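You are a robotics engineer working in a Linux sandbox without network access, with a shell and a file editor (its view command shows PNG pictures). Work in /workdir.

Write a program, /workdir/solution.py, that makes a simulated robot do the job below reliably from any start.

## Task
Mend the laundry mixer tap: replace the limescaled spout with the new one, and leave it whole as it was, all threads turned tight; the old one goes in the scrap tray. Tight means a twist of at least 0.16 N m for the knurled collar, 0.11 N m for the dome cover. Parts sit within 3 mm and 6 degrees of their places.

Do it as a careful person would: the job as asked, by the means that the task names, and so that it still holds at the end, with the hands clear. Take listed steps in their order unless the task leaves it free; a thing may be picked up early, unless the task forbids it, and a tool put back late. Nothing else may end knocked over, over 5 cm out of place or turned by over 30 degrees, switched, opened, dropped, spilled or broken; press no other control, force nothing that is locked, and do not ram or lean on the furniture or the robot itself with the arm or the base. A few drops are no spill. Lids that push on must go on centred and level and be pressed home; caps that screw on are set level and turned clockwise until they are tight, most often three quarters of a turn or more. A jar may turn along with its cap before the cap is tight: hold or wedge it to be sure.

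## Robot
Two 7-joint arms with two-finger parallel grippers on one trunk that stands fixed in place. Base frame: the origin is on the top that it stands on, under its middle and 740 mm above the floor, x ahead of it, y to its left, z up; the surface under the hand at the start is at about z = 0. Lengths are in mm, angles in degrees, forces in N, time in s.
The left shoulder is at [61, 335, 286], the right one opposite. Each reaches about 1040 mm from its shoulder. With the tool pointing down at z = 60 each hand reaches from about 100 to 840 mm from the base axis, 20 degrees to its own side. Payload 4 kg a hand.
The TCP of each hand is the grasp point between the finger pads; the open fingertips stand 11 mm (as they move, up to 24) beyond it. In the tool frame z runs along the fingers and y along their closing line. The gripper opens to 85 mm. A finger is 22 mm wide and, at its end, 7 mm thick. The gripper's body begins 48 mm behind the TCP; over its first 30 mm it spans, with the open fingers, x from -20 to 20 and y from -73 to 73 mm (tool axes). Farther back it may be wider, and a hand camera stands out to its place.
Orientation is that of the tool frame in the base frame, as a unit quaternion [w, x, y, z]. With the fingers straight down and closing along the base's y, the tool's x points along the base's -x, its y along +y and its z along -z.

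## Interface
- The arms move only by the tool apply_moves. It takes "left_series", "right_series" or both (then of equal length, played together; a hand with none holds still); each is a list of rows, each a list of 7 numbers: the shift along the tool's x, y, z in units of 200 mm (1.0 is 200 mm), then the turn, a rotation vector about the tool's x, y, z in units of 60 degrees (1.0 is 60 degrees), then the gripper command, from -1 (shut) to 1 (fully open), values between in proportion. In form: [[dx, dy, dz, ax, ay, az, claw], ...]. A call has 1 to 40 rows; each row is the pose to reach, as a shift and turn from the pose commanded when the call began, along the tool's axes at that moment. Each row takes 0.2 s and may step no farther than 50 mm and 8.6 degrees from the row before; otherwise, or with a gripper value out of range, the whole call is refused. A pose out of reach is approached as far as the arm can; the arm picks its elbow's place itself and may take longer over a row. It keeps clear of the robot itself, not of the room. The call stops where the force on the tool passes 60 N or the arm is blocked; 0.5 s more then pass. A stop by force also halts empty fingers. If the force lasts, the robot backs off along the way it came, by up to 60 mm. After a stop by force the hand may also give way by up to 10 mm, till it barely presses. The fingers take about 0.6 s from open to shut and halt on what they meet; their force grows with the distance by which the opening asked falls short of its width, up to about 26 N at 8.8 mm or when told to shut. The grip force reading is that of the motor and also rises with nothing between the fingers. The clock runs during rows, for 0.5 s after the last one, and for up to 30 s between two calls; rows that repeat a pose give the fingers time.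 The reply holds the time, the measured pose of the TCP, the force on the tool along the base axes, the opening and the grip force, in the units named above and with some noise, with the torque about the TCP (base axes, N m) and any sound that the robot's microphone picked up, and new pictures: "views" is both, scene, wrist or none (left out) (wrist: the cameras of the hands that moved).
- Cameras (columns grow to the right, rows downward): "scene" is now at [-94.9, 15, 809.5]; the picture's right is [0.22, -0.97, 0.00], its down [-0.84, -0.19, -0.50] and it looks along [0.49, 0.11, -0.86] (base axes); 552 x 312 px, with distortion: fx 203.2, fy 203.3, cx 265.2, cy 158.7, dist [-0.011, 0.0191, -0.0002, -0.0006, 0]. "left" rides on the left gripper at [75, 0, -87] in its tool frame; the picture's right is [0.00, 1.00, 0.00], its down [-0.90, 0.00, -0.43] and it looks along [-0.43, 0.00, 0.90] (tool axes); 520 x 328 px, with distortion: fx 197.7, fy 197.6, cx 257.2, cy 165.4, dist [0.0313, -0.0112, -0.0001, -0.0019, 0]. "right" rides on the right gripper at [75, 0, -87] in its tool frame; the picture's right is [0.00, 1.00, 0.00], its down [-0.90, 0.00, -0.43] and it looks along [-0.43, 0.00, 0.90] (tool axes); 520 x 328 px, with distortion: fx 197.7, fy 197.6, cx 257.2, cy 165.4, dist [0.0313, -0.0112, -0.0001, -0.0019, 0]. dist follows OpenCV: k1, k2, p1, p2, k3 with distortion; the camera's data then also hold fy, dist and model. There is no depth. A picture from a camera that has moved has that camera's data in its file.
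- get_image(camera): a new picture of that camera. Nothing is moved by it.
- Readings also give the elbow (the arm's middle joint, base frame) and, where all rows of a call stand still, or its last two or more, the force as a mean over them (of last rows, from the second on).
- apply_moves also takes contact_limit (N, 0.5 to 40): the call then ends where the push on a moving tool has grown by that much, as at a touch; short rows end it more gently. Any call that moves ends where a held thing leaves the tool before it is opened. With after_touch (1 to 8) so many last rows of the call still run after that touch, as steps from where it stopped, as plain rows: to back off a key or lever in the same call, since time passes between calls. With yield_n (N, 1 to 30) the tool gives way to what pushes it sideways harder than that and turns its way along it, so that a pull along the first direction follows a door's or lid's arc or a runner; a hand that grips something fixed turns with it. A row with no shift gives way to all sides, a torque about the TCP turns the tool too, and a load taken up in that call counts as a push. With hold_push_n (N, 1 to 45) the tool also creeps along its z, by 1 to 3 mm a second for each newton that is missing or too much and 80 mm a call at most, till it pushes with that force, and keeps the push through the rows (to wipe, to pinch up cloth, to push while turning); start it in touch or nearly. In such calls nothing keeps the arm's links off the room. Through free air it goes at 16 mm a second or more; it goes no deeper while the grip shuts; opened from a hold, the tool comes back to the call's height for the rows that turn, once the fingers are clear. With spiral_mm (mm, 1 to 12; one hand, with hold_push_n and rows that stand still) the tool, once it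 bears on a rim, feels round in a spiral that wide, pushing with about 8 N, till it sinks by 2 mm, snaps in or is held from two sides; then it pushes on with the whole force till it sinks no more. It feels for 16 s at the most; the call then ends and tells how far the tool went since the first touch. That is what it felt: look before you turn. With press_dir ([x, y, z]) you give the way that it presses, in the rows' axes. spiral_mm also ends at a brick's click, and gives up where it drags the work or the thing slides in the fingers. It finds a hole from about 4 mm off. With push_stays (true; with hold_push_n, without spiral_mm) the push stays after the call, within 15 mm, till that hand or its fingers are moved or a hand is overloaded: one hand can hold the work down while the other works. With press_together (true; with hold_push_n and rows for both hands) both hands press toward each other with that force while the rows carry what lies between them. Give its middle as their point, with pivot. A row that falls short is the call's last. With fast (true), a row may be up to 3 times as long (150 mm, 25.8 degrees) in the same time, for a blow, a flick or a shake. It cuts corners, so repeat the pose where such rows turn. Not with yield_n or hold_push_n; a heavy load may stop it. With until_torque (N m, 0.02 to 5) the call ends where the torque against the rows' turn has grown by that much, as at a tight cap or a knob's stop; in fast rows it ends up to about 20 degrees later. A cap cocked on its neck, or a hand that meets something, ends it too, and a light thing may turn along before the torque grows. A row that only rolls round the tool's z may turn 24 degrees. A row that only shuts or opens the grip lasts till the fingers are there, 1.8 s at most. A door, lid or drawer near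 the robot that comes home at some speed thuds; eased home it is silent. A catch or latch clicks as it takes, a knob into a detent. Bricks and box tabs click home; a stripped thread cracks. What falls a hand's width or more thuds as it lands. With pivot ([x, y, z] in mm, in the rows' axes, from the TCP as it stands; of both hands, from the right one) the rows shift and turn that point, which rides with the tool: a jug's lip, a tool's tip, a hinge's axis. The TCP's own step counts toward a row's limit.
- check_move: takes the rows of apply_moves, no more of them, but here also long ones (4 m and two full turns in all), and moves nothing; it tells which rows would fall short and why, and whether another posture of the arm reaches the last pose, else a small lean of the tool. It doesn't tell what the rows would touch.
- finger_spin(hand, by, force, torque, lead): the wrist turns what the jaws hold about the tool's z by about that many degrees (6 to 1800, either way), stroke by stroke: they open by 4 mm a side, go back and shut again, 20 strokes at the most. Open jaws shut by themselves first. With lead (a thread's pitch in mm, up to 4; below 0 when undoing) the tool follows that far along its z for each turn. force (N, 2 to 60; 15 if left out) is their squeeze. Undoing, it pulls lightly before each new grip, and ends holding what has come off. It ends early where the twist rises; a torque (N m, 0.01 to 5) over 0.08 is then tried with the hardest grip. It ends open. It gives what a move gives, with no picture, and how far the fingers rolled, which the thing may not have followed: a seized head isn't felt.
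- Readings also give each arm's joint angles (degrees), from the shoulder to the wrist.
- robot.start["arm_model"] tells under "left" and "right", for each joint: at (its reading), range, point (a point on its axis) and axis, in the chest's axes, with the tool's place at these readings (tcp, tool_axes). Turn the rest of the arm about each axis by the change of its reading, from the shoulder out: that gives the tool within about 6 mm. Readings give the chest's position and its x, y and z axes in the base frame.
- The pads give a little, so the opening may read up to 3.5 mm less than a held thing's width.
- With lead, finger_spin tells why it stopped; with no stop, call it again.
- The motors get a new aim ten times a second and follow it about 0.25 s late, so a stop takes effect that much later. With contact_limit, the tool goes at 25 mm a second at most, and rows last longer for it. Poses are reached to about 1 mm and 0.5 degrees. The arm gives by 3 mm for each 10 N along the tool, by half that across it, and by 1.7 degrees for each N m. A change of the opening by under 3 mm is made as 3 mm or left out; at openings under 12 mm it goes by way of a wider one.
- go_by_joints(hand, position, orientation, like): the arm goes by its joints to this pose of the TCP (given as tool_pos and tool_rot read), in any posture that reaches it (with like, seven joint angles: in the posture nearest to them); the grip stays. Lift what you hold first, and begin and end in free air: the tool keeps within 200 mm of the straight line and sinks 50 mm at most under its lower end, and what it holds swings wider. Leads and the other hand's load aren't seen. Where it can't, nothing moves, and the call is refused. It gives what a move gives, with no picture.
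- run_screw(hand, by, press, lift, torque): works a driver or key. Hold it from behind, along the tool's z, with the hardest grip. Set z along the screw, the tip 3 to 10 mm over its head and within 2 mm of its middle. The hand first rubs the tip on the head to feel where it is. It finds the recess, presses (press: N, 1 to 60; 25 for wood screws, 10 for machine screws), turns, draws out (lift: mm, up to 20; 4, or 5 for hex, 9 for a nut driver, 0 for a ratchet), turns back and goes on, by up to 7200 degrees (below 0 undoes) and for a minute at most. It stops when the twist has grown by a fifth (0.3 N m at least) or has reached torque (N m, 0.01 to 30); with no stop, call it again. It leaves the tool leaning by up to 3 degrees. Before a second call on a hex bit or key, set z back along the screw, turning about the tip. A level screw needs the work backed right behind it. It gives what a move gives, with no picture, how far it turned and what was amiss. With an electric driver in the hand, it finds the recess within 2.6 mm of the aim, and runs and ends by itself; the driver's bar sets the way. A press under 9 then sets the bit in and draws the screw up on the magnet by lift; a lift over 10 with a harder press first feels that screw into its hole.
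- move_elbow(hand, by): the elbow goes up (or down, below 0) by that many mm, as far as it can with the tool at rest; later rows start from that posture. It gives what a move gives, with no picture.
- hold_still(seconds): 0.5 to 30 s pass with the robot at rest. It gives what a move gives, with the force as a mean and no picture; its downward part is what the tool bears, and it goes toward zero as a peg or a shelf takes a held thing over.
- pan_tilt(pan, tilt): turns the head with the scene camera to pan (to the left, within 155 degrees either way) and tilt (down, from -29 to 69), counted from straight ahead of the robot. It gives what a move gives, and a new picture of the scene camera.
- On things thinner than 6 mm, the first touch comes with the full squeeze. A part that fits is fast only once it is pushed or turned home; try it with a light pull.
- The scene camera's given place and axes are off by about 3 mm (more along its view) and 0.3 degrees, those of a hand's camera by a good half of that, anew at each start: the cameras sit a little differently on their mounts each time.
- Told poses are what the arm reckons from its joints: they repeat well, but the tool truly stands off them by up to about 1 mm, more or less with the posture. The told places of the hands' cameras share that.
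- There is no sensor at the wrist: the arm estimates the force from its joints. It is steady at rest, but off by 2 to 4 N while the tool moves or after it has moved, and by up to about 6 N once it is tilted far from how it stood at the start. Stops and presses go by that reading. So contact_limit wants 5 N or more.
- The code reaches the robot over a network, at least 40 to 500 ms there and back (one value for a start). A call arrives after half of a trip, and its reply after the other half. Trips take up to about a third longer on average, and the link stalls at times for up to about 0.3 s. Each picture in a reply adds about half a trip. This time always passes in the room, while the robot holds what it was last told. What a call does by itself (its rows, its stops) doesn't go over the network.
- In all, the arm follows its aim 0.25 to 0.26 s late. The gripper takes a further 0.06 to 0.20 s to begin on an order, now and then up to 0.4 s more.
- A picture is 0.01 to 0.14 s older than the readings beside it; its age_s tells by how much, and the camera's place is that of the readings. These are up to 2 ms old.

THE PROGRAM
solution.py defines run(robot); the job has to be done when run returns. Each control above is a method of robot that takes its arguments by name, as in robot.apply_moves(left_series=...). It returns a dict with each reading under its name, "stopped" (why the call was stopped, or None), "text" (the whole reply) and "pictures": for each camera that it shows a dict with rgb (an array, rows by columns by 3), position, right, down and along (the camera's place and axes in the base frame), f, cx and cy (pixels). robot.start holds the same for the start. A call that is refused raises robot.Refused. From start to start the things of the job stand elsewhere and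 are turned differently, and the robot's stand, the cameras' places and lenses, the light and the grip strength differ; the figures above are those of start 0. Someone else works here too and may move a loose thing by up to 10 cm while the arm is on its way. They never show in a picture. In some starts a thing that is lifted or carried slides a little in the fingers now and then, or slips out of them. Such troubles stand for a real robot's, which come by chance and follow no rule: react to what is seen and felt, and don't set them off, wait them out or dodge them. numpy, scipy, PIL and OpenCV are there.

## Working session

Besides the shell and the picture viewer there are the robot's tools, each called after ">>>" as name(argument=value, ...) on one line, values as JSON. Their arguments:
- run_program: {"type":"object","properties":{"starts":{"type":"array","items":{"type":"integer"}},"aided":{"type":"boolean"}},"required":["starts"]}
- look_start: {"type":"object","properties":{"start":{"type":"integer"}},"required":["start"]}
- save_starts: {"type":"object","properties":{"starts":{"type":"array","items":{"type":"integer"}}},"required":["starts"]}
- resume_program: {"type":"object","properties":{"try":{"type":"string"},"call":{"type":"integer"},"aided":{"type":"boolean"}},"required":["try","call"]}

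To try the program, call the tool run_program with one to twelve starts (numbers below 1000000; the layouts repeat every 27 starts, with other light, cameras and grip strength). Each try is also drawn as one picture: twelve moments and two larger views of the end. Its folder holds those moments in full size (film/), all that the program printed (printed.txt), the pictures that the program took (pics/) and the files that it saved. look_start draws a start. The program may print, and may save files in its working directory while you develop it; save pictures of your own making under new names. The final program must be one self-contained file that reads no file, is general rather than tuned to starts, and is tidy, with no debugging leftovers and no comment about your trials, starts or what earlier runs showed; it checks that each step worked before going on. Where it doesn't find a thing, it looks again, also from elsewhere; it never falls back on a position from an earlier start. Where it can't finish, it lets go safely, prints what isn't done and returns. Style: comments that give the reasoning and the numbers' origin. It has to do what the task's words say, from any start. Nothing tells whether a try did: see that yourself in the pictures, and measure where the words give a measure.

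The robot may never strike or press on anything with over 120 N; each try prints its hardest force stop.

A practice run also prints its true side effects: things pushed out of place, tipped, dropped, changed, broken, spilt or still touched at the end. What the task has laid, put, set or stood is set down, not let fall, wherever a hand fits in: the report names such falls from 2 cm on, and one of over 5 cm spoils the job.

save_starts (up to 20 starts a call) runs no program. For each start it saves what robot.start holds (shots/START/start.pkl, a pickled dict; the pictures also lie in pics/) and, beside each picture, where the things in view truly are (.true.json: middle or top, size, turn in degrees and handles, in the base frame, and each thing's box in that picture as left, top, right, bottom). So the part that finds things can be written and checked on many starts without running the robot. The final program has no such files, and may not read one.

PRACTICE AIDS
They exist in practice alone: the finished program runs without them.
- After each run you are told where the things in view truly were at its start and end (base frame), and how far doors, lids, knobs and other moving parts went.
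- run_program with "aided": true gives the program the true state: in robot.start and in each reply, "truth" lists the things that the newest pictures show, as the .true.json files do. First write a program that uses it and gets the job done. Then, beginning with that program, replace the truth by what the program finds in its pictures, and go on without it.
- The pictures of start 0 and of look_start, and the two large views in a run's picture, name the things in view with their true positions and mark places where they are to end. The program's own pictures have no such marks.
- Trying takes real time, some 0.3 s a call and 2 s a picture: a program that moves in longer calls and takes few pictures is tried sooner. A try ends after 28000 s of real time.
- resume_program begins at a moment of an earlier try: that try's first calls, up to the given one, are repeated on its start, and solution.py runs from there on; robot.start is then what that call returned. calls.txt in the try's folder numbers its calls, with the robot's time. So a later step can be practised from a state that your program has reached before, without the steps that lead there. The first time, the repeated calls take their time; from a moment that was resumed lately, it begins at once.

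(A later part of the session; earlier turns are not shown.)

```bash
cd /workdir; for r in 203 204 206; do echo "== $r"; grep -v "^#" runs/046_start$r/log.txt | grep -A300 "DROP forced" | grep -v "^TROUBLE\|^TIGHT\|^ASTRAY" | awk '!/^SIGHT/ || (/^SIGHT new spout 50/ && $5>0.42)' | cut -c1-150 | head -32; done
```

```text
== 203
DROP forced [ 331. -270.  225.]
PRINT new spout: it slipped out of the fingers
SIGHT new spout 50 0.50 (282.2 -167.3 54.8 h-91.4) t172 | 0.49 (284.1 -155.3 4.9 h-106.7) t12 | 0.49 (282.6 -166.9 54.8 h-91.5) t172 | 0.46 (280.1 -16
SIGHT new spout 50 0.43 (616.4 -388.9 54.8 h116.2) t172 | 0.38 (628.8 -350.4 87.6 h88.1) t113 | 0.36 (623.4 -415.8 4.9 h112.8) t12 | 0.36 (580.6 -398.
FOUND new spout (282.2 -167.3 54.8 h-91.4) tilt 172 (0.0 0.0 54.8 h0.0)
TRUE new spout [264.0, -251.0, 54.0] tilt 154 ERR [ 16.2   1.  -27. ] 18
PINCH left -55.0 (279.8 -268.0 30.6 h-91.4) [0. 0. 0.]
PRINT new spout: the fingers did not find it
CRASH Traceback (most recent call last):
  File "solution.py", line 1756, in run
    try: _run(robot)
         ~~~~^^^^^^^
  File "solution.py", line 1643, in run
    while steps and job.insist(*steps[0][1:]):
                    ~~~~~~~~~~^^^^^^^^^^^^^^^
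  File "solution.py", line 946, in insist
    self.recover(thing)
    ~~~~~~~~~~~~^^^^^^^
  File "solution.py", line 1614, in recover
    pose = self.seek(thing, self.stray)
  File "solution.py", line 1763, in _limited
    try: return _seek(job, thing, near)
                ~~~~~^^^^^^^^^^^^^^^^^^
  File "solution.py", line 1536, in seek
    for merit, pose in self.sightings(self.close_looks(thing, pose, middle), thing, middle, close=True)[:1]:
                                      ~~~~~~~~~~~~~~~~^^^^^^^^^^^^^^^^^^^^^
  File "solution.py", line 1520, in close_looks
    views.append(arm.look())
                 ~~~~~~~~^^
  File "solution.py", line 848, in look
    return View(self.robot.get_image(camera=self.side)["pictures"][self.side], self.opening, self.mount)
                ~~~~~~~~~~~~~~~~~~~~^^^^^^^^^^^^^^^^^^
== 204
DROP forced [ 237. -113.  189.]
PRINT new spout: it slipped out of the fingers
SIGHT new spout 50 0.50 (300.9 -99.7 54.8 h180.0) t172 | 0.44 (291.9 -66.6 20.0 h-170.6) t0 | 0.43 (292.2 -66.7 20.0 h-170.8) t0 | 0.43 (302.0 -115.4 
SIGHT new spout 50 0.53 (300.4 -102.1 54.8 h-179.7) t172 | 0.52 (300.1 -103.0 54.8 h-169.1) t172 | 0.52 (310.8 -101.5 4.9 h-174.6) t12 | 0.50 (303.5 -
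FOUND new spout (300.4 -102.1 54.8 h-179.7) tilt 172 (0.0 0.0 54.8 h0.0)
TRUE new spout [217.0, -101.0, 62.0] tilt 55 ERR [  0.7  -1.5 -35. ] 117
PINCH left -56.0 (181.8 -102.7 28.6 h0.3) [0. 0. 0.]
LAID new spout -20.7 (508.0 459.9 0.0 h180.0)
SIGHT new spout 50 0.66 (507.5 450.1 23.7 h-161.5) t90 | 0.66 (507.6 450.2 23.7 h-161.5) t90 | 0.65 (508.0 450.4 23.7 h-161.5) t90 | 0.35 (509.1 495.7
FOUND new spout (507.5 450.1 23.7 h-161.5) tilt 90 (0.0 0.0 23.7 h0.0)
TRUE new spout [421.0, 462.0, 18.0] tilt 90 ERR [ 0.5  0.5 -1.1] 0
PINCH left -0.0 (384.3 467.0 26.7 h18.5) [0. 0. 0.]
LAID new spout -14.0 (244.2 210.2 0.0 h180.0)
SIGHT new spout 50 0.65 (246.0 223.7 23.7 h160.0) t90 | 0.52 (238.7 224.3 23.7 h162.6) t90 | 0.51 (245.4 174.0 23.7 h-170.5) t90 | 0.47 (249.2 221.9 2
FOUND new spout (246.0 223.7 23.7 h160.0) tilt 90 (0.0 0.0 23.7 h0.0)
TRUE new spout [159.0, 210.0, 19.0] tilt 90 ERR [ 0.6  3.7 -2.1] 0
PINCH right -18.0 (122.3 210.3 26.7 h160.0) [0. 0. 0.]
PRINT new spout: the fingers did not find it
SIGHT new spout 50 0.58 (246.0 223.6 23.7 h159.8) t90 | 0.50 (245.2 174.5 23.7 h-170.3) t90 | 0.45 (247.4 174.8 23.7 h-172.5) t90 | 0.43 (242.6 202.3 
FOUND new spout (246.0 223.6 23.7 h159.8) tilt 90 (0.0 0.0 23.7 h0.0)
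TRUE new spout [159.0, 210.0, 19.0] tilt 90 ERR [ 0.7  3.7 -2.1] 0
PINCH right -31.0 (140.2 208.6 28.2 h159.8) [0. 0. 0.]
PRINT new spout: it slipped out of the fingers
SIGHT new spout 50 0.54 (307.5 -593.5 23.7 h18.9) t90 | 0.47 (307.2 -567.2 54.8 h34.7) t172 | 0.46 (299.0 -600.8 32.1 h19.1) t96 | 0.45 (308.1 -568.1 
FOUND new spout (307.5 -593.5 23.7 h18.9) tilt 90 (0.0 0.0 23.7 h0.0)
TRUE new spout [368.0, -529.0, 19.0] tilt 90 ERR [ 0.3 -2.4 -2.1] 0
PINCH right -3.0 (397.6 -504.4 26.4 h18.9) [ -0. -12.  -0.]
LAID new spout -13.7 (464.3 403.3 0.0 h150.0)
SIGHT new spout 50 0.51 (453.7 411.1 54.8 h151.4) t172 | 0.49 (463.2 404.6 4.9 h149.1) t12 | 0.47 (464.2 406.8 4.9 h146.0) t12 | 0.45 (446.4 384.7 23.
FOUND new spout (453.7 411.1 54.8 h151.4) tilt 172 (0.0 0.0 54.8 h0.0)
TRUE new spout [390.0, 447.0, 27.0] tilt 12 ERR [-8.9  3.7  0. ] 160
PINCH left -1.0 (349.6 467.8 28.6 h-28.6) [0. 0. 0.]
== 206
DROP forced [ 240. -397.  198.]
PRINT new spout: it slipped out of the fingers
SIGHT new spout 50 0.60 (206.7 -191.0 23.7 h-125.8) t90 | 0.44 (231.0 -207.9 54.8 h-114.3) t172 | 0.40 (207.3 -184.1 33.4 h-125.9) t97 | 0.39 (185.9 -
FOUND new spout (206.7 -191.0 23.7 h-125.8) tilt 90 (0.0 0.0 23.7 h0.0)
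TRUE new spout [193.0, -278.0, 19.0] tilt 90 ERR [-0.1  1.1 -2.1] 0
PINCH left -24.0 (186.1 -313.7 26.7 h-125.8) [0. 0. 0.]
PRINT new spout: the left arm did not arrive: out of reach
SIGHT new spout 50 0.51 (207.0 -190.9 23.7 h-126.0) t90 | 0.47 (256.1 -209.4 23.7 h-99.2) t90 | 0.43 (180.5 -351.0 54.8 h74.6) t172 | 0.41 (233.9 -191
FOUND new spout (207.0 -190.9 23.7 h-126.0) tilt 90 (0.0 0.0 23.7 h0.0)
TRUE new spout [193.0, -278.0, 19.0] tilt 90 ERR [-0.1  1.3 -2.1] 0
PINCH left -36.0 (192.5 -296.8 28.2 h-126.0) [0. 0. 0.]
PRINT new spout: the left arm did not arrive: out of reach
SIGHT new spout 50 0.43 (206.8 -190.9 23.7 h-125.9) t90 | 0.40 (178.9 -349.4 54.8 h73.4) t172 | 0.39 (221.0 -213.3 54.8 h-109.3) t172 | 0.38 (176.1 -3
FOUND new spout (206.8 -190.9 23.7 h-125.9) tilt 90 (0.0 0.0 23.7 h0.0)
TRUE new spout [193.0, -278.0, 19.0] tilt 90 ERR [-0.2  1.3 -2.1] 0
PINCH left -64.0 (180.2 -330.0 24.7 h-125.9) [-0. 12. -0.]
LAID new spout 2.1 (583.7 221.5 0.0 h-120.0)
SIGHT new spout 50 0.63 (621.7 212.1 23.7 h-135.5) t90 | 0.36 (630.1 187.0 54.8 h-120.2) t172 | 0.33 (641.6 195.9 4.9 h-125.9) t12 | 0.32 (638.5 206.1
FOUND new spout (621.7 212.1 23.7 h-135.5) tilt 90 (0.0 0.0 23.7 h0.0)
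TRUE new spout [593.0, 130.0, 18.0] tilt 90 ERR [ 0.6 -0.2 -1.1] 0
PINCH left 0.0 (580.7 94.6 26.7 h44.5) [0. 0. 0.]
LAID new spout -14.6 (574.1 53.5 0.0 h150.0)
SIGHT new spout 50 0.56 (575.3 54.9 4.9 h149.4) t12 | 0.46 (565.5 58.2 54.8 h145.3) t172 | 0.45 (565.8 58.4 54.8 h151.5) t172 | 0.41 (585.7 80.9 23.7 
FOUND new spout (575.3 54.9 4.9 h149.4) tilt 12 (0.0 0.0 4.9 h0.0)
TRUE new spout [500.0, 98.0, 27.0] tilt 12 ERR [ 2.7 -0.2 -0.2] 0
PLAN left 0 0.31 (370.1 -149.5 78.5 h-180.0)
FITPLATE 0.86 (370.2 -151.4 0.0 h179.9) [-0.54  0.64 -0.13 -0.04  0.02  0.  ]
STEM left 0.97 (370.0 -151.1 0.0 h-180.0) [ 0.28 -0.38  0.    0.    0.    0.  ]
NADIR new spout 0.55 (575.0 53.5 4.9 h149.0)
NADIR new spout 0.77 (574.0 54.0 4.9 h148.9)
SLEEVE 0.79 [ 0.3 -1.2 -2. ]
BORE 0.7 [0.5 2.6 1.5]
```

```bash
cd /workdir && cat tools/final.sh && ls && wc -l src/*.py
```

```text
#!/bin/bash
# the program without its development lines
cd /workdir; cat src/a_head.py src/b_view.py src/b_things.py src/c_arm.py src/d_job.py | grep -v '^ *LOG(\|^ *DEV(' > ${1:-solution.py}
python -c "import ast,sys;ast.parse(open('${1:-solution.py}').read())"; awk 'length>120{print FILENAME": "FNR" too long"}' ${1:-solution.py}
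exp1.py
mk
pics
runs
shots
solution.py
src
src_v1
src_v2
src_v3
src_v4
src_v5
src_v6
src_v7
src_v8
start0
tools
view
   161 src/a_head.py
   261 src/b_things.py
   212 src/b_view.py
   227 src/c_arm.py
   785 src/d_job.py
    19 src/x_check.py
    34 src/x_cycle.py
    31 src/x_dev.py
    29 src/x_drop.py
    43 src/x_drops.py
    10 src/x_giveup.py
     5 src/x_limit.py
     9 src/x_resume.py
     4 src/x_short.py
   142 src/x_stubjob.py
    21 src/x_torque.py
    60 src/x_truth.py
    35 src/z_rec.py
  2088 total
```

```bash
cd /workdir && cp -r src src_v9 && tools/final.sh && wc -l solution.py && sed -n 1,380p solution.py
```

```text
1619 solution.py
"""Mend the laundry mixer tap.

The tap is a stack on one upright axis: from the top a snap-on handle, a screwed dome cover, a
screwed collar, a loose glide ring and the spout's sleeve. The program takes the four small parts
off and lays them on free spots, puts the old spout in the tray, slides the new one on, and builds
the stack up again. Things are found by matching their outlines to edges in the pictures; heights
and tightness are felt. Whatever slips out of the fingers is sought, set upright and taken again.

Lengths are in mm, angles in degrees, forces in N. The table top is z = 0. Sizes of the tap and its
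parts are measured on the things themselves; those of the robot come from its description.
"""
import contextlib
import functools
import itertools
from dataclasses import dataclass

import cv2
import numpy as np
from scipy.spatial.transform import Rotation

UP = np.array([0.0, 0.0, 1.0])
CAMERA_OFFSET = 75.0    # of a hand's camera, along the tool's x
WRIST = 310.0           # from the TCP back to the wrist joint, by the arm's model
PLATE_TOP = 50.0        # the tap stands in the middle of a plate of 150 x 210
SLEEVE = 52.0           # length of a spout's sleeve
SLEEVE_ON_TAP = 78.5    # height of a seated spout's lower rim
SLEEVE_ON_STAND = 20.0
STEM_TOP = 189.0        # the square stem is the top of the bare tap
TRAY_FLOOR = 4.0        # the tray is 270 x 160 with walls 28 high
PITCH = 1.3             # of both threads
CLEAR_Z = 250.0         # a TCP this high has its fingertips above the handle, which ends at 210
LOOK_Z = 300.0          # and this high above the standing leaflet, which ends at 265
SPOUT_Z = 260.0         # a spout carried this high has its sleeve 20 above the stem
PLAY = 22.0             # by how much the jaws stand wider than what they come down round
SLIDE = 9.0             # how far a thing may have slid in the fingers and still count as seated


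class Trouble(Exception):
    """A step did not work."""


class Lost(Trouble):
    """A thing is no longer where it was, and has to be sought round the given place."""

    def __init__(self, text, near):
        super().__init__(text)
        self.near = near


# ---------------------------------------------------------------- geometry

def wrap(angle):
    return (angle + 180.0) % 360.0 - 180.0


def along(heading):
    a = np.radians(heading)
    return np.array([np.cos(a), np.sin(a), 0.0])


def heading_of(v):
    return float(np.degrees(np.arctan2(v[1], v[0])))


def at(xy, z):
    return np.array([xy[0], xy[1], z], float)


def apart(a, b):
    """Distance as seen from above."""
    return np.linalg.norm((a - b)[..., :2], axis=-1)


def best(options):
    """The option whose first item, its merit, is highest."""
    return max(options, key=lambda option: option[0])


def turned(rotvec):
    return Rotation.from_rotvec(rotvec, degrees=True).as_matrix()


def rotvec_of(R):
    return Rotation.from_matrix(R).as_rotvec(degrees=True)


def tip_length(opening):
    """How far the fingertips stand beyond the TCP: they swing on links of 57 mm, from 11 when open to 24."""
    return np.sqrt(57.15 ** 2 - (opening / 2 - 5.3) ** 2) - 32.2


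@dataclass
class Pose:
    p: np.ndarray
    R: np.ndarray

    @staticmethod
    def level(p, heading=0.0):
        return Pose(np.asarray(p, float), turned(heading * UP))

    def __matmul__(self, other):
        return Pose(self.p + self.R @ other.p, self.R @ other.R)

    def inverse(self):
        return Pose(-self.R.T @ self.p, self.R.T)

    def place(self, points):
        return self.p + np.asarray(points, float) @ self.R.T

    def raised_to(self, z):
        return Pose(at(self.p, z), self.R)

    def shifted(self, by):
        return Pose(self.p + by, self.R)

    def spun(self, angle):
        """Turned on the spot about the vertical."""
        return Pose(self.p, turned(angle * UP) @ self.R)

    @property
    def heading(self):
        return heading_of(self.R[:, 0])

    @property
    def tilt(self):
        return float(np.degrees(np.arccos(np.clip(self.R[2, 2], -1, 1))))

    @property
    def rest(self):
        """Height and attitude alone, without place and heading."""
        return Pose(self.p * UP, self.spun(-self.heading).R)


def flat(z):
    return Pose.level(z * UP)


def tool_axes(heading, lean=(0, 0, 0)):
    """The tool pointing down with its camera toward the heading, then leaned by a rotation vector."""
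    x = along(heading)
    return np.column_stack([x, np.cross(-UP, x), -UP]) @ turned(lean)


def heading_and_lean(R):
    """The inverse of tool_axes."""
    axis = np.cross(-UP, R[:, 2])
    size = np.linalg.norm(axis)
    lean = axis / max(size, 1e-9) * np.degrees(np.arctan2(size, -R[2, 2]))
    upright = turned(-lean) @ R
    return heading_of(upright[:, 0]), upright.T @ lean


def hand(p, heading, lean=(0, 0, 0)):
    return Pose(np.asarray(p, float), tool_axes(heading, lean))


def camera_over(p, z, heading):
    """The tool pose that has the camera straight above p, where a wrong height does not shift what it sees."""
    return hand(at(p, z) - CAMERA_OFFSET * along(heading), heading)


# ---------------------------------------------------------------- pictures

# Brightness, red over green and green over blue. On logarithms the last two hardly change in a shadow.
CHANNELS = np.float32([[1 / 3, 1.5, 0], [1 / 3, -1.5, 1.5], [1 / 3, 0, -1.5]])


class View:
    """A picture with its camera. The mount corrects the camera's told place: a shift and a turn in its own axes."""

    def __init__(self, picture, opening=None, mount=(0.0,) * 6):
        self.picture, self.mount = picture, np.asarray(mount)
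        self.axes = np.array([picture["right"], picture["down"], picture["along"]], float)
        self.position = np.array(picture["position"], float)
        self.rgb = cv2.GaussianBlur(np.asarray(picture["rgb"], np.float32), (0, 0), 0.7)
        self.plain = (self.rgb + 15) @ CHANNELS     # 15 grey levels keep the grain of dark areas from counting
        self.colour = np.log(self.rgb + 15) @ CHANNELS
        self.clear = np.zeros(self.rgb.shape[:2], np.float32)
        self.clear[3:-3, 3:-3] = 1
        if opening is not None:     # a hand's camera has the fingers and the palm in the lower half of its picture
            rows, columns = np.indices(self.clear.shape)
            beside = abs(columns - picture["cx"]) > 0.75 * opening - 2
            self.clear[(rows > picture["cy"] + 18) & beside | (rows > picture["cy"] + 115)] = 0

    def project(self, points, mount=None):
        """Array indices (column, row) of points; the told centre counts from a pixel's corner, hence the 0.5."""
        mount = self.mount if mount is None else mount
        local = ((points - self.position) @ self.axes.T - mount[:3]) @ turned(mount[3:])
        x, y = np.moveaxis(local[..., :2] / np.maximum(local[..., 2:], 1.0), -1, 0)
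        pic = self.picture
        k1, k2, p1, p2, k3 = pic.get("dist", np.zeros(5))
        r2 = np.minimum(x * x + y * y, 3.0)     # beyond the picture's corners the polynomial would fold back
        radial = 1 + r2 * (k1 + r2 * (k2 + r2 * k3))
        u = x * radial + 2 * p1 * x * y + p2 * (r2 + 2 * x * x)
        v = y * radial + 2 * p2 * x * y + p1 * (r2 + 2 * y * y)
        return np.stack([u * pic["f"] + pic["cx"], v * pic.get("fy", pic["f"]) + pic["cy"]], -1) - 0.5

    @staticmethod
    def read(image, pixels):
        where = np.clip(np.atleast_3d(pixels.T).T, -9, 9999).astype(np.float32)
        values = cv2.remap(image, where, None, cv2.INTER_LINEAR)
        return values.reshape(pixels.shape[:-1] + image.shape[2:])

    def sees(self, pixels):
        return self.read(self.clear, pixels) > 0.99


class Chart:
    """A level square grid on which pictures are laid, so that shapes at its height have their true size."""

    def __init__(self, centre, radius, cell):
        self.cell, self.half = cell, int(radius / cell)
        steps = cell * np.arange(-self.half, self.half + 1)
        self.points = at(centre, 0) + np.stack(np.meshgrid(steps, steps, [0.0], indexing="ij"), -1)[:, :, 0]

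    def lay(self, view, image, z):
        pixels = view.project(self.points + z * UP)
        return view.read(image, pixels), view.sees(pixels)

    def blend(self, views, image_of, z):
        laid = [self.lay(view, image_of(view), z) for view in views]
        return sum(values * seen for values, seen in laid) / np.maximum(sum(seen for _, seen in laid), 1)

    def edges(self, views, z):
        """Edges as complex numbers of twice their direction, so that light on dark counts like dark on light.

        A step of 5 % a cell counts half and no step more than 1: chrome's highlights must not outweigh its rim.
        """
        total, count = 0j, 0
        for view in views:
            colour, seen = self.lay(view, view.colour, z)
            dx, dy = (cv2.Sobel(colour, cv2.CV_32F, *order) / 8 for order in ((0, 1), (1, 0)))
            slope = dx + 1j * dy
            seen = cv2.erode(seen.astype(np.uint8), np.ones((3, 3)))
            total = total + seen * (slope ** 2).sum(-1) / ((abs(slope) ** 2).sum(-1) + 0.05 ** 2)
            count = count + seen
        return (total / np.maximum(count, 1)).astype(np.complex64)

    def peaks(self, scores, headings, count):
        """The best places, at least 20 mm apart, in one chart of scores for each heading."""
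        top, which = scores.max(0), scores.argmax(0)
        for _ in range(count):
            index = np.unravel_index(top.argmax(), top.shape)
            yield float(top[index]), Pose.level(self.points[index], headings[which[index]])
            top = np.where(apart(self.points, self.points[index]) < 20, -1.0, top)

    def box_means(self, values, length, width, heading):
        reach = int(np.hypot(length, width) / 2 / self.cell) + 1
        x, y = self.cell * (np.indices((2 * reach + 1,) * 2) - reach)
        c, s, _ = along(heading)
        inside = np.minimum(length / 2 - abs(c * x + s * y), width / 2 - abs(c * y - s * x))
        box = np.clip(inside / self.cell + 0.5, 0, 1)
        return cv2.filter2D(values.astype(np.float32), -1, box / box.sum(), borderType=cv2.BORDER_CONSTANT)


# An outline is a function of the eye's place in a thing's own frame. It gives the edges that show
# from there as an array of samples, each a point and the edge's direction at it.

def rim(radius, z, count=40):
    outward = np.array([along(a) for a in np.arange(count) * 360 / count])
    return np.stack([radius * outward + z * UP, np.cross(UP, outward)], 1)


def facing(samples, eye):
    """Which samples of a rim lie on the side of its wall that is turned to the eye."""
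    points = samples[:, 0, :2]
    return points @ eye[:2] > (points ** 2).sum(1)


def line(a, b, count):
    a, b = np.array(a, float), np.array(b, float)
    points = a + np.outer((np.arange(count) + 0.5) / count, b - a)
    return np.stack([points, np.tile((b - a) / np.linalg.norm(b - a), (count, 1))], 1)


def oblong(half_x, half_y, z, count, trim=0):
    corners = [(half_x * x, half_y * y, z) for x, y in ((1, 1), (-1, 1), (-1, -1), (1, -1))]
    return np.concatenate([line(corners[k - 1], corners[k], count)[trim:count - trim] for k in range(4)])


def rod(a, b, radii, eye, count):
    """The two sides of a rod; radii is one number, or one for each axis if the rod is flat."""
    axis = line(a, b, count)
    side = np.cross(axis[:, 1], eye - axis[:, 0]) * radii
    side = radii * side / np.linalg.norm(side, axis=1, keepdims=True)
    return np.concatenate([axis + sign * np.stack([side, 0 * side], 1) for sign in (1, -1)])


def band(outer, inner, height, eye):
    """A matt ring from above: where a wall shows, the edge against the ground is at its foot."""
    outside, inside = rim(outer, height), rim(inner, height)
    outside[facing(outside, eye), 0, 2] = 0
    inside[~facing(inside, eye), 0, 2] = 0
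    return np.concatenate([outside, inside])


def drum(radius, height, eye):
    """A cylinder from its side."""
    rims = np.concatenate([rim(radius, 0), rim(radius, height)])
    return np.concatenate([rims[facing(rims, eye)], rod((0, 0, 0), (0, 0, height), radius, eye, int(height / 5))])


def search(views, outline, centre, radius, rests, headings=(0,), cell=2.0, count=1):
    """Try an outline at every place round the centre, in each rest and heading; the best (score, pose) come first.

    Each sample reads the edges on a chart at its own height, so views from different places only
    agree on a pose whose height is right. A score of 1 means a clear edge at every sample.
    """
    shapes = [outline(rest.inverse().place(1e4 * UP)) @ rest.R.T + [rest.p, 0 * UP] for rest in rests]
    extent = max(apart(samples[:, 0], 0).max() for samples in shapes)
    chart, inner = Chart(centre, radius + extent + 2 * cell, cell), Chart(centre, radius, cell)
    edges_at = functools.cache(lambda z: chart.edges(views, z))
    size, found = 2 * inner.half + 1, []
    for rest, samples in zip(rests, shapes):
        scores = np.zeros((len(headings), size, size), np.float32)
        for score, heading in zip(scores, headings):
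            points, tangents = np.moveaxis(samples @ turned(heading * UP).T, 1, 0)
            corners = np.round(points[:, :2] / cell).astype(int) + chart.half - inner.half
            levels = 2 * cell * np.round(points[:, 2] / (2 * cell))
            weights = -(tangents[:, 0] - 1j * tangents[:, 1]) ** 2
            for (i, j), z, weight in zip(corners, levels, (weights / abs(weights).sum()).astype(np.complex64)):
                score += (edges_at(z)[i:i + size, j:j + size] * weight).real
        found += [(score, pose @ rest) for score, pose in inner.peaks(scores, headings, count)]
    return sorted(found, key=lambda option: -option[0])


def fit(views, outline, pose, spread, mount_spread=(0,) * 6, reaches=(3, 2, 1.5, 1.5)):
    """Draw an outline onto the nearest edges, to a fraction of a pixel.

    The spreads tell how far the pose (shift and turn, base axes) and the camera's mount may be off;
    0 holds a value. In each round the edges are sought within one of the reaches (pixels). Gives the
    pose, its support (the share of samples that end on an edge) and the change of the mount.
    """
    sigma = np.r_[spread, mount_spread].astype(float)
    free = np.flatnonzero(sigma)

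    def posed(x):
        return Pose(pose.p + x[:3], turned(x[3:6]) @ pose.R)

    def pixels(view, x, points):
        return view.project(posed(x).place(points), view.mount + x[6:])

    x = np.zeros(12)
    for reach in reaches:
        rows, misses, strengths = [], [], []
        for view in views:
            points, tangents = np.moveaxis(outline(posed(x).inverse().place(view.position)), 1, 0)
            here = pixels(view, x, points)
            normal = (pixels(view, x, points + tangents) - here) @ [[0, 1], [-1, 0]]
            normal /= np.maximum(np.linalg.norm(normal, axis=1, keepdims=True), 1e-9)
            offsets = np.arange(-reach, reach + 0.01, 0.125)
            probes = here[:, None] + offsets[:, None] * normal[:, None]
            half = 0.6 * normal[:, None]
            before, after = view.read(view.plain, probes - half), view.read(view.plain, probes + half)
            step = np.linalg.norm(after - before, axis=-1) / np.maximum(after[..., :1].mean(1), 15)
            peak = (step * np.exp(-0.5 * (offsets / (1.5 * reach)) ** 2)).argmax(1)
            strength = step[np.arange(len(peak)), peak] * (abs(offsets[peak]) < reach)
            slopes = [((pixels(view, x + 0.1 * np.eye(12)[k], points) - here) * normal).sum(1) / 0.1 for k in free]
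            seen = view.sees(here)
            rows.append(np.transpose(slopes)[seen])
            misses.append(offsets[peak][seen])
            strengths.append(strength[seen])
        J, miss, strength = map(np.concatenate, (rows, misses, strengths))
        trust = strength ** 2 / (strength ** 2 + 0.08 ** 2)     # wood grain makes steps of well under 8 %
        prior, change = 1 / sigma[free] ** 2, np.zeros(len(free))
        for _ in range(5):      # least squares in which samples that caught a foreign edge lose their weight
            weight = trust / (1 + ((miss - J @ change) / (0.4 * reach)) ** 2)
            change = np.linalg.solve((J.T * weight) @ J + np.diag(prior), (J.T * weight) @ miss - prior * x[free])
        x[free] += change
    support = (trust * (abs(miss - J @ change) < 1.0)).sum() / max(len(miss), 20)
    return posed(x), float(support), x[6:]


# ---------------------------------------------------------------- the things
# A part's own frame has its origin in the middle of its lower rim and x along its lever or tube.
# Upright chrome walls mirror the table and show no edge, so chrome outlines keep to the faces' rims.

def steep(eye):
    """Whether the eye sees a face of the thing rather than its side."""
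    return abs(eye[2]) > 0.7 * np.hypot(eye[0], eye[1])
```

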